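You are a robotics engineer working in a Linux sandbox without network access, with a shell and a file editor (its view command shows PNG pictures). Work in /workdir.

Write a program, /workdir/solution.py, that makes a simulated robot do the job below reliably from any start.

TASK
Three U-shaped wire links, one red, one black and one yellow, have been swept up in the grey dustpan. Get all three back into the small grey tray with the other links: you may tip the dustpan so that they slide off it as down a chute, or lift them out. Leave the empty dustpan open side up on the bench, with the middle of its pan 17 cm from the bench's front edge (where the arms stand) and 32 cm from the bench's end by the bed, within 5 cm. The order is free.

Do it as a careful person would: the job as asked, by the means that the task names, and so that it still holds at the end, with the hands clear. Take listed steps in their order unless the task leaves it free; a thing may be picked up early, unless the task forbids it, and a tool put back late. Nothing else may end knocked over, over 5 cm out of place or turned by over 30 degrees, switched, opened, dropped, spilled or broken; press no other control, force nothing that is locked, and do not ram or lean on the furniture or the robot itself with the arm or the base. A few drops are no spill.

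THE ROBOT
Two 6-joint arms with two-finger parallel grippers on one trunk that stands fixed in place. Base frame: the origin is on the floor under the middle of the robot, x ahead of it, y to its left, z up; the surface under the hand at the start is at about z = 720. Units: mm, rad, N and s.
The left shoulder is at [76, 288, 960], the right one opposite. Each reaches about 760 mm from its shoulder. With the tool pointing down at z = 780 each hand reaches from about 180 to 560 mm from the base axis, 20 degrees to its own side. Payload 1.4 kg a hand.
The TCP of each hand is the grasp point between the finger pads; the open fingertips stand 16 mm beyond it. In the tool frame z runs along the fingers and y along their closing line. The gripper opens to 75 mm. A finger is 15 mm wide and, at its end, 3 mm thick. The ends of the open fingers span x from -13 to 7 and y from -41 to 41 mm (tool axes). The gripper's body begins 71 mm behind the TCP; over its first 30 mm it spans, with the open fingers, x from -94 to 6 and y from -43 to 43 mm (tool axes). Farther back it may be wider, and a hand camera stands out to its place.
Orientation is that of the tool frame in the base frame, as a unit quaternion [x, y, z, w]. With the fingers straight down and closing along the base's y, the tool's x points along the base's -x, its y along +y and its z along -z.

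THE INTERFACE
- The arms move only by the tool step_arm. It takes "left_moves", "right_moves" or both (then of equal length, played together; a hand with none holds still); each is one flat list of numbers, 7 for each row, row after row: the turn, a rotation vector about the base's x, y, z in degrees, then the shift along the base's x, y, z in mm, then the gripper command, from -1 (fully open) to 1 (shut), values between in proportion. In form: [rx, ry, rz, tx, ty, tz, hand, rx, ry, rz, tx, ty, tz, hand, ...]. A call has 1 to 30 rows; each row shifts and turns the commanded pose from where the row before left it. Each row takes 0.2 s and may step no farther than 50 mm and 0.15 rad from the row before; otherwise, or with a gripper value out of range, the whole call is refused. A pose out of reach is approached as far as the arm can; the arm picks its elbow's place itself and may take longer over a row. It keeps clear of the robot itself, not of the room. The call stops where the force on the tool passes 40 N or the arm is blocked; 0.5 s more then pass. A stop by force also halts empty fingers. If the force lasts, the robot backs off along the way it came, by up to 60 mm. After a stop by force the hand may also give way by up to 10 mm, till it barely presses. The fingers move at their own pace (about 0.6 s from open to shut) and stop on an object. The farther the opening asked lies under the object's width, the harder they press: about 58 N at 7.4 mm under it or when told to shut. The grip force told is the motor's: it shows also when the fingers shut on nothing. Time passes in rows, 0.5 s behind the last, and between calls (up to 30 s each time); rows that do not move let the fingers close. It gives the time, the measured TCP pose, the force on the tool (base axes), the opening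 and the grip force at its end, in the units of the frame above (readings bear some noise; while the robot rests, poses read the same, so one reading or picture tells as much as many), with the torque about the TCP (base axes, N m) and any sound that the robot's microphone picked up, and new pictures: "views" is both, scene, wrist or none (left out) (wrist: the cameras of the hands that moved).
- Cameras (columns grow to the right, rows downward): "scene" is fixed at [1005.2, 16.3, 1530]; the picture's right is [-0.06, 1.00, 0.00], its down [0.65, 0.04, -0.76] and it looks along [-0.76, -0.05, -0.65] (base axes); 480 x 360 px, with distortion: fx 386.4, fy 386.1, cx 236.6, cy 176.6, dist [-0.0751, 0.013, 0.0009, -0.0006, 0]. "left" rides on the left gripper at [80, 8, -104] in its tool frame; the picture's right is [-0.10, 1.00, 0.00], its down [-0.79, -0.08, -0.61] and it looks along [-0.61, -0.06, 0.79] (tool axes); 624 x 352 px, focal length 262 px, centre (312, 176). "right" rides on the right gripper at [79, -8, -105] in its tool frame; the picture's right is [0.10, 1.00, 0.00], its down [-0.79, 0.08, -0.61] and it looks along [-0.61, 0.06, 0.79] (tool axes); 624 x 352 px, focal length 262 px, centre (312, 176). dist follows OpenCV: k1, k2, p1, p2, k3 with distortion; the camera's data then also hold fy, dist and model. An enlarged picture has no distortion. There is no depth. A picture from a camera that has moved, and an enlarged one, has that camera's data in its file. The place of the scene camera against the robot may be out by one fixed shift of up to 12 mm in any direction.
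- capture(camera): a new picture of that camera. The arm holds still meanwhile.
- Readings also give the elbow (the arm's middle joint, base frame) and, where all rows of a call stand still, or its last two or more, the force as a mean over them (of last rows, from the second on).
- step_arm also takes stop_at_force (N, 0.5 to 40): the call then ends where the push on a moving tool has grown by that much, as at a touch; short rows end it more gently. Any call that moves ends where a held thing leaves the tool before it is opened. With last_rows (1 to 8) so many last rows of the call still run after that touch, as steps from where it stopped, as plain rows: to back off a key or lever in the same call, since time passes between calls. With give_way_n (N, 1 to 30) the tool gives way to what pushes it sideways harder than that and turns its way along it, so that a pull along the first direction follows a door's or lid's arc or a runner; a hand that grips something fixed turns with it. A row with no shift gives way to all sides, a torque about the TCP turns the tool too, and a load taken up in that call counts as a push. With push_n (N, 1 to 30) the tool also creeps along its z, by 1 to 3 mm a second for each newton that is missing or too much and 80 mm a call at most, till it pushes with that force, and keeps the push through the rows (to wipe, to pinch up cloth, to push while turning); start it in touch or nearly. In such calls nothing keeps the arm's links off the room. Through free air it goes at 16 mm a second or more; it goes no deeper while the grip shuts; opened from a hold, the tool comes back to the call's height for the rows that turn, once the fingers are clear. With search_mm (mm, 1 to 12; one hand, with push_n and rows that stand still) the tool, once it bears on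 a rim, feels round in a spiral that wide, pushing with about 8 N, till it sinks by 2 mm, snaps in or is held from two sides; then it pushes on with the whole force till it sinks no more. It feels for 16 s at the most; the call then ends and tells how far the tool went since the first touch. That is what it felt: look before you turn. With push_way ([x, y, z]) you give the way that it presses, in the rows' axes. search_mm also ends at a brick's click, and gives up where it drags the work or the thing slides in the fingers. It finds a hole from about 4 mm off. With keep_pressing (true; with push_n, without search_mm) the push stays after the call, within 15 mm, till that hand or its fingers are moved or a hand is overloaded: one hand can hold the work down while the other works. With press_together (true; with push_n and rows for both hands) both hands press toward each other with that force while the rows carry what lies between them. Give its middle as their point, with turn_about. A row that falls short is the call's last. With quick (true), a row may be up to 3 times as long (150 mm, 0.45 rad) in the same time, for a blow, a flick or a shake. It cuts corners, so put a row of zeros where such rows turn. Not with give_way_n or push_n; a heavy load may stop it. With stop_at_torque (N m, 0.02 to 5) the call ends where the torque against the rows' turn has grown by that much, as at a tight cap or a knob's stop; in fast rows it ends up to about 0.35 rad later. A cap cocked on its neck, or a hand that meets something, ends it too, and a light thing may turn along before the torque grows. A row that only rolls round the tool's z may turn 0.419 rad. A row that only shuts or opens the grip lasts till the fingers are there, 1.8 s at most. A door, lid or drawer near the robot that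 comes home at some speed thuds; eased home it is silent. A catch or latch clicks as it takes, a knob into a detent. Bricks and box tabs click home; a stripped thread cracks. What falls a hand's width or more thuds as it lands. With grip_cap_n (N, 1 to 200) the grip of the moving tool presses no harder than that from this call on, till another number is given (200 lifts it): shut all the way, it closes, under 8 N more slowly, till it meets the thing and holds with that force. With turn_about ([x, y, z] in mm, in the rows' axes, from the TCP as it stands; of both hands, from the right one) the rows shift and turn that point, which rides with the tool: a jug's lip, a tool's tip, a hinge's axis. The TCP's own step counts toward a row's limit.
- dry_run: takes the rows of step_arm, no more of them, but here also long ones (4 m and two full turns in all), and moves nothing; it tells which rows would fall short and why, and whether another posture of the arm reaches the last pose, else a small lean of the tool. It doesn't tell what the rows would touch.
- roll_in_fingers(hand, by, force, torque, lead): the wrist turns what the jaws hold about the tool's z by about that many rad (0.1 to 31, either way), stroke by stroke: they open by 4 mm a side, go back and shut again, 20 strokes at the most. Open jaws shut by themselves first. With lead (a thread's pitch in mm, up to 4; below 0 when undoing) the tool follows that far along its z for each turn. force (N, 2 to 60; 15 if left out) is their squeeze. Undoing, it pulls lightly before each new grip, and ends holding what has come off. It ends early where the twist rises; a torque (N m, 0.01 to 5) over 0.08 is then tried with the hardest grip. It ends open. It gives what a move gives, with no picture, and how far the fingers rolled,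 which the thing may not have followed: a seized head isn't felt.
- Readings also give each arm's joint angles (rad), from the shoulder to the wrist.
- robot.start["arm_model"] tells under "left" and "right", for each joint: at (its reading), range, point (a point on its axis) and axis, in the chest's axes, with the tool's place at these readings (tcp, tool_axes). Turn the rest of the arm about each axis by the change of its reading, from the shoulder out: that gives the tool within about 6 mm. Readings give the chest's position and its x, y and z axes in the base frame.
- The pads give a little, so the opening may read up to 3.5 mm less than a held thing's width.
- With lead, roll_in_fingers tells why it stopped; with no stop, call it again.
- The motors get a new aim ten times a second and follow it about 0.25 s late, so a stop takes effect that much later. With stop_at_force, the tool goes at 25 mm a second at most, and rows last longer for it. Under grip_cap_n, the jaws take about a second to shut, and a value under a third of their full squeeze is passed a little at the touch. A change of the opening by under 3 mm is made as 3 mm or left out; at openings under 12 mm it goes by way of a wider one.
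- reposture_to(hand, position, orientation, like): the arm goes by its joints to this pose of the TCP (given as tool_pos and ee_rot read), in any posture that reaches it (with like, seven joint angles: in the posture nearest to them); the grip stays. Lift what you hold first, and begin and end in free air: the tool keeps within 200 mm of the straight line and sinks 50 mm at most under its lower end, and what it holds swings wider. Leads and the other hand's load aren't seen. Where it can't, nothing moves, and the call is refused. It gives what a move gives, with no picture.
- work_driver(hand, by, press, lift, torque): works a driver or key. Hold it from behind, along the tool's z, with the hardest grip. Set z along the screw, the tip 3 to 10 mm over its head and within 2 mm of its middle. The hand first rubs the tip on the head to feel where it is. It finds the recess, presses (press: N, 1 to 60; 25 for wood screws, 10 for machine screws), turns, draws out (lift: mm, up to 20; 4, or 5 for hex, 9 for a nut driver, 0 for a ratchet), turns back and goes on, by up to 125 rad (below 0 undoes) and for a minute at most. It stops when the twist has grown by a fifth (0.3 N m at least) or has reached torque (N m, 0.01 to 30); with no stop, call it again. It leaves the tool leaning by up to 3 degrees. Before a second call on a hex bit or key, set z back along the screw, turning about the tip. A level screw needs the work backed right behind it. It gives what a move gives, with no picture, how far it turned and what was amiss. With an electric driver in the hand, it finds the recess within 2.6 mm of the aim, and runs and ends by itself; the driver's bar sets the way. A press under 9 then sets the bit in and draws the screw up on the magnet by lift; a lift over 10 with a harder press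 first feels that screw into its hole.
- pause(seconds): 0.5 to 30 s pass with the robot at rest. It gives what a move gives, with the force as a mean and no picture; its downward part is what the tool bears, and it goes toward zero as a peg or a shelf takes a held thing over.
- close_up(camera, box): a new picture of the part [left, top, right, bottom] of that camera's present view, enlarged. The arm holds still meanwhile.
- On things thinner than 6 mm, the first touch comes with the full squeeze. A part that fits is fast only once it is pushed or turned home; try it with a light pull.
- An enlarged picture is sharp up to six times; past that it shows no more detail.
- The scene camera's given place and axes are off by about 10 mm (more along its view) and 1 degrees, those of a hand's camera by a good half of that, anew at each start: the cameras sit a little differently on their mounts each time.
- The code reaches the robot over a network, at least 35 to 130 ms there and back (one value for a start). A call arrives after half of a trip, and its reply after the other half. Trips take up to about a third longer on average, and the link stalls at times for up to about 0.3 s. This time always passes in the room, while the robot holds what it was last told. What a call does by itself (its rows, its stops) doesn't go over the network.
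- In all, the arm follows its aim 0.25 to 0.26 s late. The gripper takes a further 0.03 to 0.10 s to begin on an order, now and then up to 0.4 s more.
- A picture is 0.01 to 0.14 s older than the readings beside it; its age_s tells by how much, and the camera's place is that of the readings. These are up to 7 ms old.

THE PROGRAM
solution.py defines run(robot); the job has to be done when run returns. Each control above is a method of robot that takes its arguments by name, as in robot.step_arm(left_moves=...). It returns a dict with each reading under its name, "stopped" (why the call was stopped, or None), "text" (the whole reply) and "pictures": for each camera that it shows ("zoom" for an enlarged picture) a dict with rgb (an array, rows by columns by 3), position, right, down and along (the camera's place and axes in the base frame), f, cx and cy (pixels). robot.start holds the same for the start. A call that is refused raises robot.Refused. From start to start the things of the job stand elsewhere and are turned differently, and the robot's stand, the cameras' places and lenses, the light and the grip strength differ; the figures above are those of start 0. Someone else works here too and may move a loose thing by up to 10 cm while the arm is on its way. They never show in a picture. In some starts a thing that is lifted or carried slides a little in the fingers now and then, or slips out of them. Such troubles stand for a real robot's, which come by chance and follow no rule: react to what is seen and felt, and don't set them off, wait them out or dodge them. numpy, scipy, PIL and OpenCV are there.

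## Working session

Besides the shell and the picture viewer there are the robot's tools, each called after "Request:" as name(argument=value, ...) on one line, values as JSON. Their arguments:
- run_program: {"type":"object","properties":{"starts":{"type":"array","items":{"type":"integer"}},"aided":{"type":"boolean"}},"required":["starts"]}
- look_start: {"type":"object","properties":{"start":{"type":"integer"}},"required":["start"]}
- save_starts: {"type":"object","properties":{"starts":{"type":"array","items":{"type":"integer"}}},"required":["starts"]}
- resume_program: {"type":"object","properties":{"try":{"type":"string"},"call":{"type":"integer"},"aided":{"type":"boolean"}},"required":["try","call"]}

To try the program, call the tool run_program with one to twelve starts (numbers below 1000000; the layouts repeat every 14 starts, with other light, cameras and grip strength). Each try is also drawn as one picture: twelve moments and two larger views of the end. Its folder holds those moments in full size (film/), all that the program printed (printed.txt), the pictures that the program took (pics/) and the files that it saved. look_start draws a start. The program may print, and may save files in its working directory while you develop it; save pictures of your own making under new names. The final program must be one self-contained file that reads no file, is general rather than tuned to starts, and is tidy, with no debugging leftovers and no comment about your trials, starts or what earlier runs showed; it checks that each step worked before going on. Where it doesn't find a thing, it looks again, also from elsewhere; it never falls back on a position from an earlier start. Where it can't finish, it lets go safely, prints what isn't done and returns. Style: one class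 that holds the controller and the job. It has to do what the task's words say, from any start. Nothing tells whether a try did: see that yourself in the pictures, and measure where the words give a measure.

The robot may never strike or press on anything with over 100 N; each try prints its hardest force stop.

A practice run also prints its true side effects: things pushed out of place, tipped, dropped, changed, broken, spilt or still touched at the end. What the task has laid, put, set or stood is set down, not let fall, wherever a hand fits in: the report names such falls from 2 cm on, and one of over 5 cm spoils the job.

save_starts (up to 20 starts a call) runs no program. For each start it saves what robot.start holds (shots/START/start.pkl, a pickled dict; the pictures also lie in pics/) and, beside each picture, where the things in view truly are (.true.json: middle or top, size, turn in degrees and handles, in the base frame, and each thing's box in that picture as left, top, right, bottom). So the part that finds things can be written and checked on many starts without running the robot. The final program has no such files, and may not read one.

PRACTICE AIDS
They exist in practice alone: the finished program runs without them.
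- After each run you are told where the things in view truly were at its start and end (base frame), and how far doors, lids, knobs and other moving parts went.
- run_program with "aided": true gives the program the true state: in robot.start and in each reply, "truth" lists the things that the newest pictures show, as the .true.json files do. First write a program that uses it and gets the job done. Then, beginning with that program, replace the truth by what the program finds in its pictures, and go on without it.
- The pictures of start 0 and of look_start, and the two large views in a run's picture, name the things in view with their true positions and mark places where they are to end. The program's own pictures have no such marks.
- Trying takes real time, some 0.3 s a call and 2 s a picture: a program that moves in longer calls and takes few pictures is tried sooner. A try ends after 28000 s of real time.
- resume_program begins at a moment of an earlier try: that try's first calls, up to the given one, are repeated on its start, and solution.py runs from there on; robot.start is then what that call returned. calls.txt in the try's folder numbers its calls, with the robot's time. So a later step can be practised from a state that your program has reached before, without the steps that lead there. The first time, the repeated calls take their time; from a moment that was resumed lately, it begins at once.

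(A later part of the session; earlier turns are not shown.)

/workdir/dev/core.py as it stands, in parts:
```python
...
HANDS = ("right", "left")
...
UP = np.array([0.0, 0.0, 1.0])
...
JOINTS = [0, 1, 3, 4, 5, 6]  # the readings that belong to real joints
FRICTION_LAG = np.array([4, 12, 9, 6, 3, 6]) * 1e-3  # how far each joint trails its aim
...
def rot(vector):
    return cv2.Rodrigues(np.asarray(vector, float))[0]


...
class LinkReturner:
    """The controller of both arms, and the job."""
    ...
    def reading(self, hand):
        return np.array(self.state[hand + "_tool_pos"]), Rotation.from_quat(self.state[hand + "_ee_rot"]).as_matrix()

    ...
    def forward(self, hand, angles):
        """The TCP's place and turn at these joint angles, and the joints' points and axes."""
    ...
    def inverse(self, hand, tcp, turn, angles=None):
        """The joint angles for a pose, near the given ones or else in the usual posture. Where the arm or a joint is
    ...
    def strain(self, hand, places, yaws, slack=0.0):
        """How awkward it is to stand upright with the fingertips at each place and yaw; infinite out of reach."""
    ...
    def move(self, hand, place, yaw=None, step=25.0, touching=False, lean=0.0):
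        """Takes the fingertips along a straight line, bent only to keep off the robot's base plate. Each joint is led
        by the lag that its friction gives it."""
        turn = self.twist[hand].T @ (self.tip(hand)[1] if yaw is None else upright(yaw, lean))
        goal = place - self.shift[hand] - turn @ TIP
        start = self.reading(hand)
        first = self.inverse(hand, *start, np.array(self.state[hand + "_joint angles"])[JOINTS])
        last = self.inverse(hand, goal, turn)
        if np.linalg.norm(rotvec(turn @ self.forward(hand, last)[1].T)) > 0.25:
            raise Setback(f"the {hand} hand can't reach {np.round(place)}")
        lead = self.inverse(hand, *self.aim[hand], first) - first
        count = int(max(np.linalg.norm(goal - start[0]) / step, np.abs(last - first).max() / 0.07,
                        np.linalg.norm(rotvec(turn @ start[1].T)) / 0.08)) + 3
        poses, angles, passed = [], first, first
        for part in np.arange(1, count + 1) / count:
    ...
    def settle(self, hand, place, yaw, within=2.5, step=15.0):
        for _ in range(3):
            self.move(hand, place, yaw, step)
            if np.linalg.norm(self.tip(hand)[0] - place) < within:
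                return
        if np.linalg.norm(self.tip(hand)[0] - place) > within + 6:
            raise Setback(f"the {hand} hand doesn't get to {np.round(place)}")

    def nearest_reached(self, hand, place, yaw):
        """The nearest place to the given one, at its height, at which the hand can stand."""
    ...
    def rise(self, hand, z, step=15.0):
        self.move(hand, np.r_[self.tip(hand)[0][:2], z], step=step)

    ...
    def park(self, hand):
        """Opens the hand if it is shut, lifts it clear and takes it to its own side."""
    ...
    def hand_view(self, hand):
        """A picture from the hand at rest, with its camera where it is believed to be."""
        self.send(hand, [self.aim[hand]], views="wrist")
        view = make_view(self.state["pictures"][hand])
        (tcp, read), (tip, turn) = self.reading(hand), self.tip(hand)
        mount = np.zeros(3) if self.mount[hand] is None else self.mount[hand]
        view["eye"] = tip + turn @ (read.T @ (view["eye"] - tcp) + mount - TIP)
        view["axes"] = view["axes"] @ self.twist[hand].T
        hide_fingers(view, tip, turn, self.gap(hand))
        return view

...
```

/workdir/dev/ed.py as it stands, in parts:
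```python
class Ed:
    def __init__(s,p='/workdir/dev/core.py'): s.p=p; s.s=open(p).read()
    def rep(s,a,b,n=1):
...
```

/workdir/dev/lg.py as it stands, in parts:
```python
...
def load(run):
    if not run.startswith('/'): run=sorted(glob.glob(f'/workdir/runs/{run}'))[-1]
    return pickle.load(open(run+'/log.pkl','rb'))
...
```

```bash
cd /workdir; cat > dev/t20.py <<'EOF'
import pickle,sys,json,time,copy
sys.path.insert(0,'/workdir/dev')
import numpy as np
np.set_printoptions(suppress=True,precision=3,linewidth=200)
start,LOG=pickle.load(open('/workdir/runs/026_start36/log.pkl','rb'))
import importlib
core=importlib.import_module(sys.argv[1])
import core as new
from core import *
class Fake:
    class Refused(Exception): pass
    def __init__(s):
        s.start={k:v for k,v in start.items() if k!='pictures'}; s.st=dict(s.start); s.k=None; s.worst=[0,0]; s.low=1e9
    def step_arm(s,**k):
        hand='left' if 'left_moves' in k else 'right'
        rows=np.array(k[hand+'_moves']).reshape(-1,7)
        if np.linalg.norm(rows[:,3:6],axis=1).max()>50 or np.linalg.norm(np.radians(rows[:,:3]),axis=1).max()>0.15: raise s.Refused('row too long')
        p,T=s.aim[hand]
        a=np.array(s.st[hand+'_joint angles'])
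        for r in rows:
            p=p+r[3:6]; T=rot(np.radians(r[:3]))@T
            a[JOINTS]=s.k.inverse(hand,p,T,a[JOINTS])
        s.aim[hand]=p,T
        a[JOINTS]+=rng.normal(0,0.004,6)
        q,F=s.k.forward(hand,a[JOINTS])[:2]
        s.st=dict(s.st); s.st[hand+'_joint angles']=list(a); s.st[hand+'_tool_pos']=list(q); s.st[hand+'_ee_rot']=list(Rotation.from_matrix(F).as_quat()); s.st['stopped']=None; s.st['text']=''
        return s.st
rng=np.random.default_rng(1)
from collections import Counter
C=Counter(); n=0
while n<400:
    hand=HANDS[n%2]
    place=np.array([rng.uniform(200,560),rng.uniform(-500,500),724.]); yaw=rng.uniform(-np.pi,np.pi)
    f=Fake(); f.k=new.LinkReturner(f); f.aim=dict(f.k.aim); j=core.LinkReturner(f)
    st=j.strain(hand,place,yaw,18)
    if not np.isfinite(st) or st<3: continue
    n+=1
    j.twist[hand]=rot(rng.normal(0,0.055,3)); j.shift[hand]=rng.normal(0,6,3)
    stage='park0'
    try:
        j.park(hand); stage='hover'
        j.move(hand,j.nearest_reached(hand,place+105*UP,yaw),yaw,step=32); stage='low'
        j.move(hand,place+30*UP,yaw,step=20); stage='down'
        j.settle(hand,place+2*UP,yaw); stage='rise'
        j.rise(hand,790,8); stage='ok'
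    except core.Setback as s:
        C[stage,str(s)[:34].replace(hand,'')]+=1
    try: j.park(hand); C['parked']+=1
    except core.Setback as s: C['PARKFAIL',stage,str(s)[:34].replace(hand,'')]+=1
for k,v in C.items(): print(k,v)
EOF
python3 dev/t20.py core; echo; python3 dev/t20.py core_v4 | cut -c1-100 | awk '{print}' | grep -c PARKFAIL
```

```text
('down', "the  hand doesn't get to [277") 1
parked 400
('down', "the  hand doesn't get to [450") 1
('down', "the  hand doesn't get to [310") 1
('down', "the  hand doesn't get to [454.") 1
('down', "the  hand doesn't get to [ 54") 7
('down', "the  hand doesn't get to [ 353") 1
('down', "the  hand doesn't get to [389") 1
('down', "the  hand doesn't get to [463.") 1
('down', "the  hand doesn't get to [295") 1
('down', "the  hand doesn't get to [423.") 1
('down', "the  hand doesn't get to [ 53") 11
('down', "the  hand doesn't get to [494.") 2
('down', "the  hand doesn't get to [472") 1
('down', "the  hand doesn't get to [ 55") 4
('down', "the  hand doesn't get to [ 280") 2
('down', "the  hand doesn't get to [519.") 1
('down', "the  hand doesn't get to [521.") 2
('down', "the  hand doesn't get to [ 275") 2
('down', "the  hand doesn't get to [ 49") 1
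('down', "the  hand doesn't get to [442") 2
('down', "the  hand doesn't get to [431") 1
('down', "the  hand doesn't get to [381.") 1
('down', "the  hand doesn't get to [381") 2
('down', "the  hand doesn't get to [526.") 2
('down', "the  hand doesn't get to [494") 2
('down', "the  hand doesn't get to [528.") 2
('down', "the  hand doesn't get to [ 51") 6
('down', "the  hand doesn't get to [550.") 3
('down', "the  hand doesn't get to [514.") 2
('down', "the  hand doesn't get to [419") 1
('down', "the  hand doesn't get to [ 315") 1
('down', "the  hand doesn't get to [341") 1
('down', "the  hand doesn't get to [548.") 1
('down', "the  hand doesn't get to [509.") 1
('down', "the  hand doesn't get to [473.") 1
('down', "the  hand doesn't get to [507.") 1
('down', "the  hand doesn't get to [ 324") 1
('down', "the  hand doesn't get to [488.") 3
('down', "the  hand doesn't get to [535.") 3
('down', "the  hand doesn't get to [368") 1
('down', "the  hand doesn't get to [241.") 1
('down', "the  hand doesn't get to [524.") 1
('down', "the  hand doesn't get to [537.") 2
('down', "the  hand doesn't get to [ 319") 1
('down', "the  hand doesn't get to [370") 1
('down', "the  hand doesn't get to [510.") 1
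('down', "the  hand doesn't get to [365") 1
('down', "the  hand doesn't get to [438.") 1
('down', "the  hand doesn't get to [ 27") 1
('down', "the  hand doesn't get to [411") 1
('down', "the  hand doesn't get to [554.") 2
('down', "the  hand doesn't get to [243") 1
('down', "the  hand doesn't get to [ 285") 1
('down', "the  hand doesn't get to [367") 1
('down', "the  hand doesn't get to [478.") 1
('down', "the  hand doesn't get to [445") 1
('down', "the  hand doesn't get to [ 48") 1
('down', "the  hand doesn't get to [ 298") 1
('down', "the  hand doesn't get to [506.") 1
('down', "the  hand doesn't get to [491.") 3
('down', "the  hand doesn't get to [284") 1
('down', "the  hand doesn't get to [427.") 2
('down', "the  hand doesn't get to [ 22") 1
('down', "the  hand doesn't get to [429") 1
('down', "the  hand doesn't get to [419.") 1
('down', "the  hand doesn't get to [452.") 1
('down', "the  hand doesn't get to [536.") 1
('down', "the  hand doesn't get to [222.") 1
('down', "the  hand doesn't get to [496.") 1
('down', "the  hand doesn't get to [ 52") 6
('down', "the  hand doesn't get to [449.") 3
('down', "the  hand doesn't get to [517.") 4
('down', "the  hand doesn't get to [473") 1
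('down', "the  hand doesn't get to [398") 1
('down', "the  hand doesn't get to [531.") 1
('down', "the  hand doesn't get to [527.") 1
('down', "the  hand doesn't get to [409") 1
('down', "the  hand doesn't get to [557.") 1
('down', "the  hand doesn't get to [ 281") 1
('down', "the  hand doesn't get to [425.") 1
('down', "the  hand doesn't get to [456") 1
('down', "the  hand doesn't get to [294") 1
('down', "the  hand doesn't get to [491") 1
('down', "the  hand doesn't get to [454") 1
('down', "the  hand doesn't get to [418") 1
('down', "the  hand doesn't get to [534.") 1
('down', "the  hand doesn't get to [ 309") 1
('down', "the  hand doesn't get to [359.") 1
('down', "the  hand doesn't get to [433") 1
('down', "the  hand doesn't get to [441.") 1
('down', "the  hand doesn't get to [538.") 1
('down', "the  hand doesn't get to [ 352") 1
('down', "the  hand doesn't get to [485.") 1
('down', "the  hand doesn't get to [422") 1
('down', "the  hand doesn't get to [520.") 1
('down', "the  hand doesn't get to [504.") 1
('down', "the  hand doesn't get to [464") 1
('down', "the  hand doesn't get to [477") 1
('down', "the  hand doesn't get to [399.") 1
('down', "the  hand doesn't get to [523.") 1
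('down', "the  hand doesn't get to [302") 1
('down', "the  hand doesn't get to [516.") 2
('down', "the  hand doesn't get to [424") 1
('down', "the  hand doesn't get to [342") 1
('down', "the  hand doesn't get to [544.") 1
('down', "the  hand doesn't get to [456.") 1
('down', "the  hand doesn't get to [451") 1
('down', "the  hand doesn't get to [254") 1
('down', "the  hand doesn't get to [ 23") 1
('down', "the  hand doesn't get to [485") 1
('down', "the  hand doesn't get to [330") 1
('down', "the  hand doesn't get to [467.") 1
('down', "the  hand doesn't get to [ 24") 1
('down', "the  hand doesn't get to [385") 1
('down', "the  hand doesn't get to [553.") 1
('down', "the  hand doesn't get to [ 50") 1
('down', "the  hand doesn't get to [393") 1
('hover', "the  hand can't get near [ 273") 1
('down', "the  hand doesn't get to [490") 1
('down', "the  hand doesn't get to [502.") 1
('down', "the  hand doesn't get to [327") 1
('down', "the  hand doesn't get to [520") 1
('down', "the  hand doesn't get to [508.") 1
('down', "the  hand doesn't get to [259") 1

0
```

```bash
cd /workdir; python3 - <<'EOF'
s=open('dev/t20.py').read()
s=s.replace("""            a[JOINTS]=s.k.inverse(hand,p,T,a[JOINTS])
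""","""            want=s.k.inverse(hand,p,T,a[JOINTS])
            a[JOINTS]=np.clip(a[JOINTS],want-FRICTION_LAG,want+FRICTION_LAG)
""").replace("rng.normal(0,0.004,6)","rng.normal(0,0.002,6)").replace("str(s)[:34].replace(hand,'')","str(s).split('[')[0].replace(hand,'')")
open('dev/t20.py','w').write(s)
EOF
(python3 dev/t20.py core 2>&1 | tail -12 > /tmp/a.txt &  python3 dev/t20.py core_v4 2>&1 | tail -14 > /tmp/b.txt; wait); echo NEW; cat /tmp/a.txt; echo OLD; cat /tmp/b.txt
```

```text
NEW
parked 400
('hover', "the  hand can't get near ") 1
OLD
parked 399
('hover', "the  hand can't reach ") 35
('rise', "the  hand can't reach ") 6
('low', "the  hand can't reach ") 4
('PARKFAIL', 'rise', "the  hand can't reach ") 1
('hover', "the  hand can't get near ") 1
```

```bash
cd /workdir; cp dev/core.py solution.py; awk 'length>120' solution.py | wc -l; python3 -c "import ast;ast.parse(open('solution.py').read())"; md5sum solution.py
```

```text
0
66063cc772c369a76b1aec85276b650b  solution.py
```

Request:
run_program(starts=[48,49,50,51,52,53,54,55,56,57,58,59], aided=false)

```text
start 48: the program ran to its end; ended at 283 s after 146 calls; force stops 0; side effects: none; picture: runs/027_start48/film.png
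truly, at the start (base frame, mm): narrow red wire link middle [350.0, -73.0, 725.0], turned -90.0 degrees; grey link tray middle [289.0, 128.0, 731.0], turned 1.0 degrees; narrow black wire link middle [300.0, -54.0, 725.0], turned -90.0 degrees; narrow yellow wire link middle [250.0, -73.0, 725.0], turned -90.0 degrees; dustpan middle [300.0, -118.0, 752.0], turned 90.0 degrees; bench front top [250.0, 50.0, 720.0], turned -90.0 degrees; 8 cm straight yellow wire middle [520.0, -185.0, 732.0]; large cross-head screwdriver middle [622.0, -334.0, 733.0], turned 2.0 degrees; wide white wire link middle [243.0, 95.0, 725.0], turned 80.0 degrees; wide grey wire link middle [296.0, 96.0, 725.0], turned 103.0 degrees; 8 cm gently bent dark blue wire middle [564.0, -181.0, 731.0]; combination pliers middle [612.0, -230.0, 737.0], turned -7.0 degrees; wide orange wire link middle [348.0, 97.0, 725.0], turned 126.0 degrees; combination pliers handle middle [605.0, -215.0, 737.0], turned to 0.0 degrees (shut 0.0, open 32.0); 11 cm hooked dark blue wire middle [608.0, -186.0, 734.0]; 7 cm J-shaped black wire middle [598.0, -163.0, 735.0]
truly, at the end (base frame, mm): narrow red wire link middle [257.0, 143.0, 725.0], turned -89.0 degrees; grey link tray middle [289.0, 128.0, 731.0], turned 1.0 degrees; narrow black wire link middle [297.0, 146.0, 725.0], turned -91.0 degrees; narrow yellow wire link middle [338.0, 148.0, 725.0], turned -88.0 degrees; dustpan middle [280.0, -253.0, 752.0], turned 91.0 degrees; bench front top [250.0, 50.0, 720.0], turned -90.0 degrees; white charging cable middle [401.0, 399.0, 749.0]; charging cable plug middle [408.0, 212.0, 723.0], turned -78.0 degrees; wide grey wire link middle [296.0, 96.0, 725.0], turned 103.0 degrees; wide orange wire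 link middle [348.0, 97.0, 725.0], turned 126.0 degrees; wide white wire link middle [243.0, 95.0, 725.0], turned 80.0 degrees; white charger middle [440.0, 519.0, 771.0], turned -77.0 degrees; empty blister pack middle [502.0, 392.0, 725.0], turned -28.0 degrees; 8 cm straight yellow wire middle [520.0, -185.0, 732.0]; large cross-head screwdriver middle [622.0, -334.0, 733.0], turned 2.0 degrees; breaker lever middle [538.0, 101.0, 779.0], turned to -22.0 degrees (shut -22.0, open 22.0)
truly, parts that move: combination pliers handle turns from 0 (shut) to 32 (open) degrees: 0 at the start, 0 to 0 on the way, 0 at the end; breaker lever turns from -22 (shut) to 22 (open) degrees: -22 at the start, -22 to -22 on the way, -22 at the end; green rocker switch turns from -8 (shut) to 8 (open) degrees: -8 at the start, -8 to -8 on the way, -8 at the end; long-nose pliers handle turns from 0 (shut) to 32 (open) degrees: 4 at the start, 4 to 4 on the way, 4 at the end
The left hand takes the yellow link to the tray.
The left hand takes the black link to the tray.
The right hand takes the red link to the other.
The left hand takes the red link to the tray.
The dustpan goes to its place.
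The dustpan goes to its place.
Done: the three links lie in the tray and the dustpan stands in its place.

start 49: the program ran to its end; ended at 172 s after 89 calls; force stops 0; side effects: none; picture: runs/027_start49/film.png
truly, at the start (base frame, mm): narrow red wire link middle [400.0, -24.0, 725.0], turned -90.0 degrees; grey link tray middle [332.0, 282.0, 731.0], turned 9.0 degrees; narrow black wire link middle [350.0, -4.0, 725.0], turned -90.0 degrees; narrow yellow wire link middle [300.0, -24.0, 725.0], turned -90.0 degrees; dustpan middle [350.0, -68.0, 752.0], turned 90.0 degrees; bench front top [300.0, 100.0, 720.0], turned -90.0 degrees; wide grey wire link middle [343.0, 251.0, 725.0], turned 111.0 degrees; wide white wire link middle [291.0, 243.0, 725.0], turned 88.0 degrees; wide orange wire link middle [395.0, 260.0, 725.0], turned 134.0 degrees; charging cable plug middle [458.0, 261.0, 723.0], turned -78.0 degrees; breaker lever middle [588.0, 151.0, 779.0], turned to -22.0 degrees (shut -22.0, open 22.0); yellow feed lead middle [626.0, 163.0, 780.0]; green rocker switch middle [600.0, 59.0, 765.0], turned to -8.0 degrees (shut -8.0, open 8.0); red switch lead middle [608.0, 88.0, 752.0]; long-nose pliers middle [630.0, 248.0, 737.0], turned -8.0 degrees; white charging cable middle [451.0, 449.0, 749.0]
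truly, at the end (base frame, mm): narrow red wire link middle [299.0, 292.0, 725.0], turned -75.0 degrees; grey link tray middle [332.0, 282.0, 731.0], turned 9.0 degrees; narrow black wire link middle [334.0, 297.0, 725.0], turned -75.0 degrees; narrow yellow wire link middle [372.0, 304.0, 725.0], turned -74.0 degrees; dustpan middle [331.0, -199.0, 752.0], turned 90.0 degrees; bench front top [300.0, 100.0, 720.0], turned -90.0 degrees; wide white wire link middle [291.0, 243.0, 725.0], turned 88.0 degrees; wide grey wire link middle [343.0, 251.0, 725.0], turned 111.0 degrees; wide orange wire link middle [395.0, 260.0, 725.0], turned 134.0 degrees; charging cable plug middle [458.0, 261.0, 723.0], turned -78.0 degrees; white charging cable middle [451.0, 449.0, 749.0]; white charger middle [490.0, 569.0, 771.0], turned -77.0 degrees; feed lead breaker end middle [575.0, 184.0, 755.0], turned -82.0 degrees; empty blister pack middle [553.0, 442.0, 725.0], turned -28.0 degrees; breaker lever middle [588.0, 151.0, 779.0], turned to -22.0 degrees (shut -22.0, open 22.0); large cross-head screwdriver middle [671.0, -284.0, 733.0], turned 2.0 degrees
truly, parts that move: breaker lever turns from -22 (shut) to 22 (open) degrees: -22 at the start, -22 to -22 on the way, -22 at the end; green rocker switch turns from -8 (shut) to 8 (open) degrees: -8 at the start, -8 to -8 on the way, -8 at the end; long-nose pliers handle turns from 0 (shut) to 32 (open) degrees: 4 at the start, 4 to 4 on the way, 4 at the end; combination pliers handle turns from 0 (shut) to 32 (open) degrees: 0 at the start, 0 to 0 on the way, 0 at the end
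The left hand takes the yellow link to the tray.
The left hand takes the black link to the tray.
The left hand takes the red link to the tray.
The dustpan goes to its place.
Done: the three links lie in the tray and the dustpan stands in its place.

start 50: the program ran to its end; ended at 263 s after 135 calls; force stops 0; side effects: none; picture: runs/027_start50/film.png
truly, at the start (base frame, mm): narrow red wire link middle [450.0, -74.0, 725.0], turned -90.0 degrees; grey link tray middle [329.0, 199.0, 731.0], turned 47.0 degrees; narrow black wire link middle [400.0, -54.0, 725.0], turned -90.0 degrees; narrow yellow wire link middle [350.0, -74.0, 725.0], turned -90.0 degrees; dustpan middle [400.0, -118.0, 752.0], turned 90.0 degrees; bench front top [350.0, 50.0, 720.0], turned -90.0 degrees; wide white wire link middle [322.0, 143.0, 725.0], turned 126.0 degrees; wide grey wire link middle [357.0, 182.0, 725.0], turned 149.0 degrees; wide orange wire link middle [392.0, 221.0, 725.0], turned 172.0 degrees; 8 cm straight yellow wire middle [620.0, -185.0, 732.0]; charging cable plug middle [508.0, 211.0, 723.0], turned -78.0 degrees; 8 cm gently bent dark blue wire middle [664.0, -181.0, 731.0]; breaker lever middle [638.0, 101.0, 779.0], turned to -22.0 degrees (shut -22.0, open 22.0); large cross-head screwdriver middle [721.0, -334.0, 733.0], turned 2.0 degrees
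truly, at the end (base frame, mm): narrow red wire link middle [287.0, 177.0, 725.0], turned -46.0 degrees; grey link tray middle [329.0, 199.0, 731.0], turned 47.0 degrees; narrow black wire link middle [322.0, 206.0, 725.0], turned 59.0 degrees; narrow yellow wire link middle [354.0, 246.0, 725.0], turned 46.0 degrees; dustpan middle [386.0, -238.0, 752.0], turned 90.0 degrees; bench front top [350.0, 50.0, 720.0], turned -90.0 degrees; wide orange wire link middle [392.0, 221.0, 725.0], turned 172.0 degrees; wide grey wire link middle [357.0, 182.0, 725.0], turned 149.0 degrees; wide white wire link middle [322.0, 143.0, 725.0], turned 126.0 degrees; white charging cable middle [501.0, 399.0, 749.0]; charging cable plug middle [508.0, 211.0, 723.0], turned -78.0 degrees; white charger middle [540.0, 519.0, 771.0], turned -77.0 degrees; black lamp cord middle [346.0, 651.0, 738.0]; empty blister pack middle [603.0, 392.0, 725.0], turned -28.0 degrees; right bench drawer middle [443.0, -179.0, 618.0], slid to 0.0 (shut 0.0, open 340.0); power strip middle [528.0, 572.0, 735.0], turned -77.0 degrees
truly, parts that move: breaker lever turns from -22 (shut) to 22 (open) degrees: -22 at the start, -22 to -22 on the way, -22 at the end; green rocker switch turns from -8 (shut) to 8 (open) degrees: -8 at the start, -8 to -8 on the way, -8 at the end; long-nose pliers handle turns from 0 (shut) to 32 (open) degrees: 4 at the start, 4 to 4 on the way, 4 at the end; right bench drawer slides from 0 (shut) to 340 (open) mm: 0 at the start, 0 to 0 on the way, 0 at the end; combination pliers handle turns from 0 (shut) to 32 (open) degrees: 0 at the start, 0 to 0 on the way, 0 at the end
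The left hand takes the yellow link to the tray.
The right hand takes the black link to the other.
The left hand takes the black link to the tray.
The right hand takes the red link to the other.
The left hand takes the red link to the tray.
The dustpan goes to its place.
Done: the three links lie in the tray and the dustpan stands in its place.

start 51: the program ran to its end; ended at 287 s after 149 calls; force stops 0; side effects: none; picture: runs/027_start51/film.png
truly, at the start (base frame, mm): narrow red wire link middle [450.0, -74.0, 725.0], turned -90.0 degrees; grey link tray middle [313.0, 254.0, 731.0], turned 110.0 degrees; narrow black wire link middle [400.0, -54.0, 725.0], turned -90.0 degrees; narrow yellow wire link middle [350.0, -74.0, 725.0], turned -90.0 degrees; dustpan middle [400.0, -118.0, 752.0], turned 90.0 degrees; bench front top [350.0, 50.0, 720.0], turned -90.0 degrees; wide white wire link middle [360.0, 222.0, 725.0], turned -171.0 degrees; wide grey wire link middle [341.0, 271.0, 725.0], turned -148.0 degrees; charging cable plug middle [508.0, 211.0, 723.0], turned -78.0 degrees; breaker lever middle [638.0, 101.0, 779.0], turned to -22.0 degrees (shut -22.0, open 22.0); yellow feed lead middle [676.0, 113.0, 780.0]; white charging cable middle [501.0, 399.0, 749.0]; green rocker switch middle [650.0, 9.0, 765.0], turned to -8.0 degrees (shut -8.0, open 8.0); red switch lead middle [658.0, 38.0, 752.0]; long-nose pliers middle [680.0, 198.0, 737.0], turned -8.0 degrees; long-nose pliers handle middle [673.0, 229.0, 737.0], turned to 4.0 degrees (shut 0.0, open 32.0)
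truly, at the end (base frame, mm): narrow red wire link middle [281.0, 292.0, 725.0], turned 31.0 degrees; grey link tray middle [313.0, 254.0, 731.0], turned 110.0 degrees; narrow black wire link middle [295.0, 254.0, 725.0], turned 32.0 degrees; narrow yellow wire link middle [313.0, 207.0, 725.0], turned -73.0 degrees; dustpan middle [383.0, -250.0, 752.0], turned 90.0 degrees; bench front top [350.0, 50.0, 720.0], turned -90.0 degrees; wide orange wire link middle [322.0, 320.0, 725.0], turned -125.0 degrees; wide grey wire link middle [341.0, 271.0, 725.0], turned -148.0 degrees; wide white wire link middle [360.0, 222.0, 725.0], turned -171.0 degrees; white charging cable middle [501.0, 399.0, 749.0]; charging cable plug middle [508.0, 211.0, 723.0], turned -78.0 degrees; white charger middle [540.0, 519.0, 771.0], turned -77.0 degrees; left bench drawer middle [443.0, 377.0, 618.0], slid to 0.0 (shut 0.0, open 340.0); black lamp cord middle [346.0, 651.0, 738.0]; right bench drawer middle [443.0, -179.0, 618.0], slid to 0.0 (shut 0.0, open 340.0); empty blister pack middle [603.0, 392.0, 725.0], turned -28.0 degrees
truly, parts that move: breaker lever turns from -22 (shut) to 22 (open) degrees: -22 at the start, -22 to -22 on the way, -22 at the end; green rocker switch turns from -8 (shut) to 8 (open) degrees: -8 at the start, -8 to -8 on the way, -8 at the end; long-nose pliers handle turns from 0 (shut) to 32 (open) degrees: 4 at the start, 4 to 4 on the way, 4 at the end; right bench drawer slides from 0 (shut) to 340 (open) mm: 0 at the start, 0 to 0 on the way, 0 at the end; left bench drawer slides from 0 (shut) to 340 (open) mm: 0 at the start, 0 to 0 on the way, 0 at the end; power strip switch turns from -10 (shut) to 10 (open) degrees: 10 at the start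, 10 to 10 on the way, 10 at the end; combination pliers handle turns from 0 (shut) to 32 (open) degrees: 0 at the start, 0 to 0 on the way, 0 at the end
The right hand takes the yellow link to the other.
The left hand takes the yellow link to the tray.
The right hand takes the black link to the other.
The left hand takes the black link to the tray.
The right hand takes the red link to the other.
The left hand takes the red link to the tray.
The dustpan goes to its place.
Done: the three links lie in the tray and the dustpan stands in its place.

start 52: the program ran to its end; ended at 296 s after 150 calls; force stops 0; side effects: none; picture: runs/027_start52/film.png
truly, at the start (base frame, mm): narrow red wire link middle [450.0, -124.0, 725.0], turned -90.0 degrees; grey link tray middle [282.0, 112.0, 731.0], turned 178.0 degrees; narrow black wire link middle [400.0, -104.0, 725.0], turned -90.0 degrees; narrow yellow wire link middle [350.0, -124.0, 725.0], turned -90.0 degrees; dustpan middle [400.0, -168.0, 752.0], turned 90.0 degrees; bench front top [350.0, 0.0, 720.0], turned -90.0 degrees; wide grey wire link middle [277.0, 145.0, 725.0], turned -80.0 degrees; wide orange wire link middle [224.0, 145.0, 725.0], turned -57.0 degrees; wide white wire link middle [329.0, 143.0, 725.0], turned -103.0 degrees; charging cable plug middle [508.0, 161.0, 723.0], turned -78.0 degrees; breaker lever middle [638.0, 51.0, 779.0], turned to -22.0 degrees (shut -22.0, open 22.0); green rocker switch middle [650.0, -41.0, 765.0], turned to -8.0 degrees (shut -8.0, open 8.0); white charging cable middle [501.0, 349.0, 749.0]; red switch lead middle [658.0, -12.0, 752.0]; yellow feed lead middle [676.0, 63.0, 780.0]; right bench drawer middle [443.0,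 -229.0, 618.0], slid to 0.0 (shut 0.0, open 340.0)
truly, at the end (base frame, mm): narrow red wire link middle [246.0, 83.0, 725.0], turned -90.0 degrees; grey link tray middle [284.0, 112.0, 731.0], turned 178.0 degrees; narrow black wire link middle [284.0, 85.0, 725.0], turned -61.0 degrees; narrow yellow wire link middle [332.0, 91.0, 725.0], turned 1.0 degrees; dustpan middle [391.0, -287.0, 752.0], turned 91.0 degrees; bench front top [350.0, 0.0, 720.0], turned -90.0 degrees; wide grey wire link middle [278.0, 144.0, 725.0], turned -80.0 degrees; wide orange wire link middle [226.0, 145.0, 725.0], turned -57.0 degrees; wide white wire link middle [331.0, 143.0, 725.0], turned -103.0 degrees; white charging cable middle [501.0, 349.0, 749.0]; white charger middle [540.0, 469.0, 771.0], turned -77.0 degrees; black lamp cord middle [346.0, 601.0, 738.0]; charging cable plug middle [508.0, 161.0, 723.0], turned -78.0 degrees; pink plastic scrap middle [558.0, 418.0, 722.0], turned -30.0 degrees; black plug middle [521.0, 551.0, 759.0], turned -77.0 degrees; right bench drawer middle [443.0, -229.0, 618.0], slid to 0.0 (shut 0.0, open 340.0)
truly, parts that move: breaker lever turns from -22 (shut) to 22 (open) degrees: -22 at the start, -22 to -22 on the way, -22 at the end; green rocker switch turns from -8 (shut) to 8 (open) degrees: -8 at the start, -8 to -8 on the way, -8 at the end; right bench drawer slides from 0 (shut) to 340 (open) mm: 0 at the start, 0 to 0 on the way, 0 at the end; left bench drawer slides from 0 (shut) to 340 (open) mm: 0 at the start, 0 to 0 on the way, 0 at the end; combination pliers handle turns from 0 (shut) to 32 (open) degrees: 0 at the start, 0 to 0 on the way, 0 at the end
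The right hand takes the yellow link to the tray.
Setback: the yellow link has slipped out of the right hand.
The left hand takes the yellow link to the tray.
The right hand takes the black link to the tray.
The right hand takes the red link to the tray.
Setback: the red link has slipped out of the right hand.
The right hand takes the red link to the tray.
Setback: stopped in row 5 (right hand): the held thing left the tool; the commanded pose is now the measured one.
The dustpan goes to its place.
The dustpan goes to its place.
Setback: the pan isn't where it was seen.
The dustpan goes to its place.
Done: the three links lie in the tray and the dustpan stands in its place.

start 53: the program ran to its end; ended at 209 s after 109 calls; force stops 0; side effects: none; picture: runs/027_start53/film.png
truly, at the start (base frame, mm): narrow red wire link middle [400.0, -74.0, 725.0], turned -90.0 degrees; grey link tray middle [283.0, 240.0, 731.0], turned 25.0 degrees; narrow black wire link middle [350.0, -54.0, 725.0], turned -90.0 degrees; narrow yellow wire link middle [300.0, -74.0, 725.0], turned -90.0 degrees; dustpan middle [350.0, -118.0, 752.0], turned 90.0 degrees; bench front top [300.0, 50.0, 720.0], turned -90.0 degrees; wide white wire link middle [255.0, 191.0, 725.0], turned 104.0 degrees; wide grey wire link middle [302.0, 213.0, 725.0], turned 127.0 degrees; wide orange wire link middle [350.0, 236.0, 725.0], turned 150.0 degrees; 8 cm straight yellow wire middle [570.0, -185.0, 732.0]; charging cable plug middle [458.0, 211.0, 723.0], turned -78.0 degrees; breaker lever middle [588.0, 101.0, 779.0], turned to -22.0 degrees (shut -22.0, open 22.0); 8 cm gently bent dark blue wire middle [614.0, -181.0, 731.0]; green rocker switch middle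 [600.0, 9.0, 765.0], turned to -8.0 degrees (shut -8.0, open 8.0); large cross-head screwdriver middle [671.0, -334.0, 733.0], turned 2.0 degrees; 7 cm J-shaped black wire middle [648.0, -163.0, 735.0]
truly, at the end (base frame, mm): narrow red wire link middle [247.0, 242.0, 725.0], turned -60.0 degrees; grey link tray middle [283.0, 240.0, 731.0], turned 25.0 degrees; narrow black wire link middle [281.0, 255.0, 725.0], turned -60.0 degrees; narrow yellow wire link middle [313.0, 276.0, 725.0], turned -74.0 degrees; dustpan middle [336.0, -234.0, 752.0], turned 90.0 degrees; bench front top [300.0, 50.0, 720.0], turned -90.0 degrees; wide grey wire link middle [302.0, 213.0, 725.0], turned 127.0 degrees; wide orange wire link middle [350.0, 236.0, 725.0], turned 150.0 degrees; wide white wire link middle [255.0, 191.0, 725.0], turned 104.0 degrees; white charging cable middle [451.0, 399.0, 749.0]; charging cable plug middle [458.0, 211.0, 723.0], turned -78.0 degrees; white charger middle [490.0, 519.0, 771.0], turned -77.0 degrees; empty blister pack middle [553.0, 392.0, 725.0], turned -28.0 degrees; 8 cm straight yellow wire middle [570.0, -185.0, 732.0]; power strip middle [478.0, 572.0, 735.0], turned -77.0 degrees; feed lead breaker end middle [575.0, 134.0, 755.0], turned -82.0 degrees
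truly, parts that move: breaker lever turns from -22 (shut) to 22 (open) degrees: -22 at the start, -22 to -22 on the way, -22 at the end; green rocker switch turns from -8 (shut) to 8 (open) degrees: -8 at the start, -8 to -8 on the way, -8 at the end; long-nose pliers handle turns from 0 (shut) to 32 (open) degrees: 4 at the start, 4 to 4 on the way, 4 at the end; combination pliers handle turns from 0 (shut) to 32 (open) degrees: 0 at the start, 0 to 0 on the way, 0 at the end
The left hand takes the yellow link to the tray.
The left hand takes the black link to the tray.
The right hand takes the red link to the other.
The left hand takes the red link to the tray.
The dustpan goes to its place.
Done: the three links lie in the tray and the dustpan stands in its place.

start 54: the program ran to its end; ended at 176 s after 89 calls; force stops 0; side effects: none; picture: runs/027_start54/film.png
truly, at the start (base frame, mm): narrow red wire link middle [450.0, -23.0, 725.0], turned -90.0 degrees; grey link tray middle [296.0, 290.0, 731.0], turned 88.0 degrees; narrow black wire link middle [400.0, -4.0, 725.0], turned -90.0 degrees; narrow yellow wire link middle [350.0, -23.0, 725.0], turned -90.0 degrees; dustpan middle [400.0, -68.0, 752.0], turned 90.0 degrees; bench front top [350.0, 100.0, 720.0], turned -90.0 degrees; wide white wire link middle [327.0, 243.0, 725.0], turned 167.0 degrees; wide grey wire link middle [329.0, 295.0, 725.0], turned -170.0 degrees; wide orange wire link middle [329.0, 348.0, 725.0], turned -147.0 degrees; charging cable plug middle [508.0, 262.0, 723.0], turned -78.0 degrees; 8 cm straight yellow wire middle [620.0, -135.0, 732.0]; breaker lever middle [638.0, 151.0, 779.0], turned to -22.0 degrees (shut -22.0, open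 22.0); green rocker switch middle [650.0, 59.0, 765.0], turned to -8.0 degrees (shut -8.0, open 8.0); 8 cm gently bent dark blue wire middle [664.0, -131.0, 731.0]; yellow feed lead middle [676.0, 164.0, 780.0]; red switch lead middle [658.0, 88.0, 752.0]
truly, at the end (base frame, mm): narrow red wire link middle [273.0, 291.0, 725.0], turned -127.0 degrees; grey link tray middle [296.0, 290.0, 731.0], turned 88.0 degrees; narrow black wire link middle [291.0, 327.0, 725.0], turned -60.0 degrees; narrow yellow wire link middle [283.0, 262.0, 725.0], turned 59.0 degrees; dustpan middle [381.0, -205.0, 752.0], turned 91.0 degrees; bench front top [350.0, 100.0, 720.0], turned -90.0 degrees; wide grey wire link middle [329.0, 295.0, 725.0], turned -170.0 degrees; wide orange wire link middle [329.0, 348.0, 725.0], turned -147.0 degrees; wide white wire link middle [327.0, 243.0, 725.0], turned 167.0 degrees; charging cable plug middle [508.0, 262.0, 723.0], turned -78.0 degrees; white charging cable middle [501.0, 449.0, 749.0]; left bench drawer middle [443.0, 427.0, 618.0], slid to 0.0 (shut 0.0, open 340.0); white charger middle [540.0, 569.0, 771.0], turned -77.0 degrees; empty blister pack middle [602.0, 442.0, 725.0], turned -28.0 degrees; right bench drawer middle [443.0, -129.0, 618.0], slid to 0.0 (shut 0.0, open 340.0); breaker lever middle [638.0, 151.0, 779.0], turned to -22.0 degrees (shut -22.0, open 22.0)
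truly, parts that move: breaker lever turns from -22 (shut) to 22 (open) degrees: -22 at the start, -22 to -22 on the way, -22 at the end; green rocker switch turns from -8 (shut) to 8 (open) degrees: -8 at the start, -8 to -8 on the way, -8 at the end; right bench drawer slides from 0 (shut) to 340 (open) mm: 0 at the start, 0 to 0 on the way, 0 at the end; long-nose pliers handle turns from 0 (shut) to 32 (open) degrees: 4 at the start, 4 to 4 on the way, 4 at the end; left bench drawer slides from 0 (shut) to 340 (open) mm: 0 at the start, 0 to 0 on the way, 0 at the end; combination pliers handle turns from 0 (shut) to 32 (open) degrees: 0 at the start, 0 to 0 on the way, 0 at the end
The left hand takes the yellow link to the tray.
The left hand takes the black link to the tray.
The left hand takes the red link to the tray.
The dustpan goes to its place.
Done: the three links lie in the tray and the dustpan stands in its place.

start 55: the program ran to its end; ended at 216 s after 110 calls; force stops 0; side effects: none; picture: runs/027_start55/film.png
truly, at the start (base frame, mm): narrow red wire link middle [400.0, -73.0, 725.0], turned -90.0 degrees; grey link tray middle [305.0, 184.0, 731.0], turned -34.0 degrees; narrow black wire link middle [350.0, -54.0, 725.0], turned -90.0 degrees; narrow yellow wire link middle [300.0, -73.0, 725.0], turned -90.0 degrees; dustpan middle [350.0, -118.0, 752.0], turned 90.0 degrees; bench front top [300.0, 50.0, 720.0], turned -90.0 degrees; wide orange wire link middle [336.0, 125.0, 725.0], turned 91.0 degrees; wide grey wire link middle [292.0, 154.0, 725.0], turned 68.0 degrees; wide white wire link middle [249.0, 183.0, 725.0], turned 45.0 degrees; charging cable plug middle [458.0, 212.0, 723.0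], turned -78.0 degrees; breaker lever middle [588.0, 101.0, 779.0], turned to -22.0 degrees (shut -22.0, open 22.0); green rocker switch middle [600.0, 9.0, 765.0], turned to -8.0 degrees (shut -8.0, open 8.0); yellow feed lead middle [626.0, 114.0, 780.0]; 8 cm straight yellow wire middle [570.0, -185.0, 732.0]; long-nose pliers middle [630.0, 198.0, 737.0], turned -8.0 degrees; wiring practice board middle [656.0, 33.0, 776.0], turned -83.0 degrees
truly, at the end (base frame, mm): narrow red wire link middle [285.0, 221.0, 725.0], turned 44.0 degrees; grey link tray middle [305.0, 184.0, 731.0], turned -34.0 degrees; narrow black wire link middle [320.0, 199.0, 725.0], turned 46.0 degrees; narrow yellow wire link middle [354.0, 176.0, 725.0], turned 46.0 degrees; dustpan middle [324.0, -254.0, 752.0], turned 90.0 degrees; bench front top [300.0, 50.0, 720.0], turned -90.0 degrees; white charging cable middle [451.0, 399.0, 749.0]; wide white wire link middle [249.0, 183.0, 725.0], turned 45.0 degrees; wide grey wire link middle [292.0, 154.0, 725.0], turned 68.0 degrees; charging cable plug middle [458.0, 212.0, 723.0], turned -78.0 degrees; wide orange wire link middle [336.0, 125.0, 725.0], turned 91.0 degrees; white charger middle [490.0, 519.0, 771.0], turned -77.0 degrees; empty blister pack middle [552.0, 392.0, 725.0], turned -28.0 degrees; 8 cm straight yellow wire middle [570.0, -185.0, 732.0]; power strip middle [478.0, 572.0, 735.0], turned -77.0 degrees; black plug middle [471.0, 601.0, 759.0], turned -77.0 degrees
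truly, parts that move: breaker lever turns from -22 (shut) to 22 (open) degrees: -22 at the start, -22 to -22 on the way, -22 at the end; green rocker switch turns from -8 (shut) to 8 (open) degrees: -8 at the start, -8 to -8 on the way, -8 at the end; long-nose pliers handle turns from 0 (shut) to 32 (open) degrees: 4 at the start, 4 to 4 on the way, 4 at the end; combination pliers handle turns from 0 (shut) to 32 (open) degrees: 0 at the start, 0 to 0 on the way, 0 at the end
The left hand takes the yellow link to the tray.
The left hand takes the black link to the tray.
The right hand takes the red link to the other.
The left hand takes the red link to the tray.
The dustpan goes to its place.
Done: the three links lie in the tray and the dustpan stands in its place.

start 56: the program ran to its end; ended at 262 s after 136 calls; force stops 0; side effects: none; picture: runs/027_start56/film.png
truly, at the start (base frame, mm): narrow red wire link middle [400.0, -124.0, 725.0], turned -90.0 degrees; grey link tray middle [298.0, 233.0, 731.0], turned -137.0 degrees; narrow black wire link middle [350.0, -104.0, 725.0], turned -90.0 degrees; narrow yellow wire link middle [300.0, -124.0, 725.0], turned -90.0 degrees; dustpan middle [350.0, -168.0, 752.0], turned 90.0 degrees; bench front top [300.0, 0.0, 720.0], turned -90.0 degrees; wide grey wire link middle [271.0, 252.0, 725.0], turned -35.0 degrees; charging cable plug middle [458.0, 161.0, 723.0], turned -78.0 degrees; wide white wire link middle [309.0, 288.0, 725.0], turned -58.0 degrees; breaker lever middle [588.0, 51.0, 779.0], turned to -22.0 degrees (shut -22.0, open 22.0); 8 cm straight yellow wire middle [570.0, -235.0, 732.0]; green rocker switch middle [600.0, -41.0, 765.0], turned to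 -8.0 degrees (shut -8.0, open 8.0); yellow feed lead middle [626.0, 63.0, 780.0]; white charging cable middle [451.0, 349.0, 749.0]; 8 cm gently bent dark blue wire middle [614.0, -231.0, 731.0]; long-nose pliers middle [630.0, 148.0, 737.0], turned -8.0 degrees
truly, at the end (base frame, mm): narrow red wire link middle [284.0, 185.0, 725.0], turned 45.0 degrees; grey link tray middle [298.0, 233.0, 731.0], turned -137.0 degrees; narrow black wire link middle [316.0, 217.0, 725.0], turned 45.0 degrees; narrow yellow wire link middle [350.0, 251.0, 725.0], turned 47.0 degrees; dustpan middle [326.0, -293.0, 752.0], turned 90.0 degrees; bench front top [300.0, 0.0, 720.0], turned -90.0 degrees; wide white wire link middle [309.0, 288.0, 725.0], turned -58.0 degrees; white charging cable middle [451.0, 349.0, 749.0]; wide grey wire link middle [271.0, 252.0, 725.0], turned -35.0 degrees; wide orange wire link middle [234.0, 215.0, 725.0], turned -12.0 degrees; white charger middle [490.0, 469.0, 771.0], turned -77.0 degrees; charging cable plug middle [458.0, 161.0, 723.0], turned -78.0 degrees; empty blister pack middle [553.0, 342.0, 725.0], turned -28.0 degrees; power strip middle [478.0, 522.0, 735.0], turned -77.0 degrees; black plug middle [471.0, 551.0, 759.0], turned -77.0 degrees; 8 cm straight yellow wire middle [570.0, -235.0, 732.0]
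truly, parts that move: breaker lever turns from -22 (shut) to 22 (open) degrees: -22 at the start, -22 to -22 on the way, -22 at the end; green rocker switch turns from -8 (shut) to 8 (open) degrees: -8 at the start, -8 to -8 on the way, -8 at the end; long-nose pliers handle turns from 0 (shut) to 32 (open) degrees: 4 at the start, 4 to 4 on the way, 4 at the end; combination pliers handle turns from 0 (shut) to 32 (open) degrees: 0 at the start, 0 to 0 on the way, 0 at the end
The left hand takes the yellow link to the tray.
The right hand takes the black link to the other.
The left hand takes the black link to the tray.
The right hand takes the red link to the other.
The left hand takes the red link to the tray.
The dustpan goes to its place.
Done: the three links lie in the tray and the dustpan stands in its place.

start 57: the program ran to its end; ended at 175 s after 90 calls; force stops 0; side effects: none; picture: runs/027_start57/film.png
truly, at the start (base frame, mm): narrow red wire link middle [400.0, -124.0, 725.0], turned -90.0 degrees; grey link tray middle [316.0, 126.0, 731.0], turned -117.0 degrees; narrow black wire link middle [350.0, -104.0, 725.0], turned -90.0 degrees; narrow yellow wire link middle [300.0, -124.0, 725.0], turned -90.0 degrees; dustpan middle [350.0, -168.0, 752.0], turned 90.0 degrees; bench front top [300.0, 0.0, 720.0], turned -90.0 degrees; wide orange wire link middle [261.0, 88.0, 725.0], turned 8.0 degrees; wide grey wire link middle [284.0, 135.0, 725.0], turned -15.0 degrees; wide white wire link middle [308.0, 182.0, 725.0], turned -38.0 degrees; 8 cm straight yellow wire middle [570.0, -235.0, 732.0]; charging cable plug middle [458.0, 161.0, 723.0], turned -78.0 degrees; 8 cm gently bent dark blue wire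 middle [614.0, -231.0, 731.0]; large cross-head screwdriver middle [671.0, -384.0, 733.0], turned 2.0 degrees; combination pliers middle [662.0, -280.0, 737.0], turned -7.0 degrees; combination pliers handle middle [655.0, -265.0, 737.0], turned to 0.0 degrees (shut 0.0, open 32.0); 7 cm J-shaped black wire middle [648.0, -213.0, 735.0]
truly, at the end (base frame, mm): narrow red wire link middle [333.0, 95.0, 725.0], turned -30.0 degrees; grey link tray middle [316.0, 126.0, 731.0], turned -117.0 degrees; narrow black wire link middle [322.0, 54.0, 725.0], turned 164.0 degrees; narrow yellow wire link middle [361.0, 160.0, 725.0], turned -28.0 degrees; dustpan middle [333.0, -287.0, 752.0], turned 90.0 degrees; bench front top [300.0, 0.0, 720.0], turned -90.0 degrees; wide white wire link middle [308.0, 182.0, 725.0], turned -38.0 degrees; white charging cable middle [451.0, 349.0, 749.0]; wide grey wire link middle [284.0, 135.0, 725.0], turned -15.0 degrees; wide orange wire link middle [261.0, 88.0, 725.0], turned 8.0 degrees; charging cable plug middle [458.0, 161.0, 723.0], turned -78.0 degrees; empty blister pack middle [553.0, 342.0, 725.0], turned -28.0 degrees; 8 cm straight yellow wire middle [570.0, -235.0, 732.0]; black lamp cord middle [296.0, 601.0, 738.0]; large cross-head screwdriver middle [671.0, -384.0, 733.0], turned 2.0 degrees; 8 cm gently bent dark blue wire middle [614.0, -231.0, 731.0]
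truly, parts that move: combination pliers handle turns from 0 (shut) to 32 (open) degrees: 0 at the start, 0 to 0 on the way, 0 at the end; breaker lever turns from -22 (shut) to 22 (open) degrees: -22 at the start, -22 to -22 on the way, -22 at the end; green rocker switch turns from -8 (shut) to 8 (open) degrees: -8 at the start, -8 to -8 on the way, -8 at the end; long-nose pliers handle turns from 0 (shut) to 32 (open) degrees: 4 at the start, 4 to 4 on the way, 4 at the end
The left hand takes the yellow link to the tray.
The right hand takes the black link to the tray.
Setback: the black link has slipped out of the right hand.
The right hand takes the red link to the tray.
The dustpan goes to its place.
Done: the three links lie in the tray and the dustpan stands in its place.

start 58: the program ran to its end; ended at 202 s after 110 calls; force stops 0; side effects: none; picture: runs/027_start58/film.png
truly, at the start (base frame, mm): narrow red wire link middle [400.0, -74.0, 725.0], turned -90.0 degrees; grey link tray middle [275.0, 255.0, 731.0], turned 120.0 degrees; narrow black wire link middle [350.0, -54.0, 725.0], turned -90.0 degrees; narrow yellow wire link middle [300.0, -74.0, 725.0], turned -90.0 degrees; dustpan middle [350.0, -118.0, 752.0], turned 90.0 degrees; bench front top [300.0, 50.0, 720.0], turned -90.0 degrees; wide white wire link middle [326.0, 231.0, 725.0], turned -161.0 degrees; wide grey wire link middle [300.0, 277.0, 725.0], turned -138.0 degrees; charging cable plug middle [458.0, 211.0, 723.0], turned -78.0 degrees; wide orange wire link middle [273.0, 322.0, 725.0], turned -115.0 degrees; breaker lever middle [588.0, 101.0, 779.0], turned to -22.0 degrees (shut -22.0, open 22.0); 8 cm straight yellow wire middle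 [570.0, -185.0, 732.0]; green rocker switch middle [600.0, 9.0, 765.0], turned to -8.0 degrees (shut -8.0, open 8.0); yellow feed lead middle [626.0, 113.0, 780.0]; red switch lead middle [608.0, 38.0, 752.0]; 8 cm gently bent dark blue wire middle [614.0, -181.0, 731.0]
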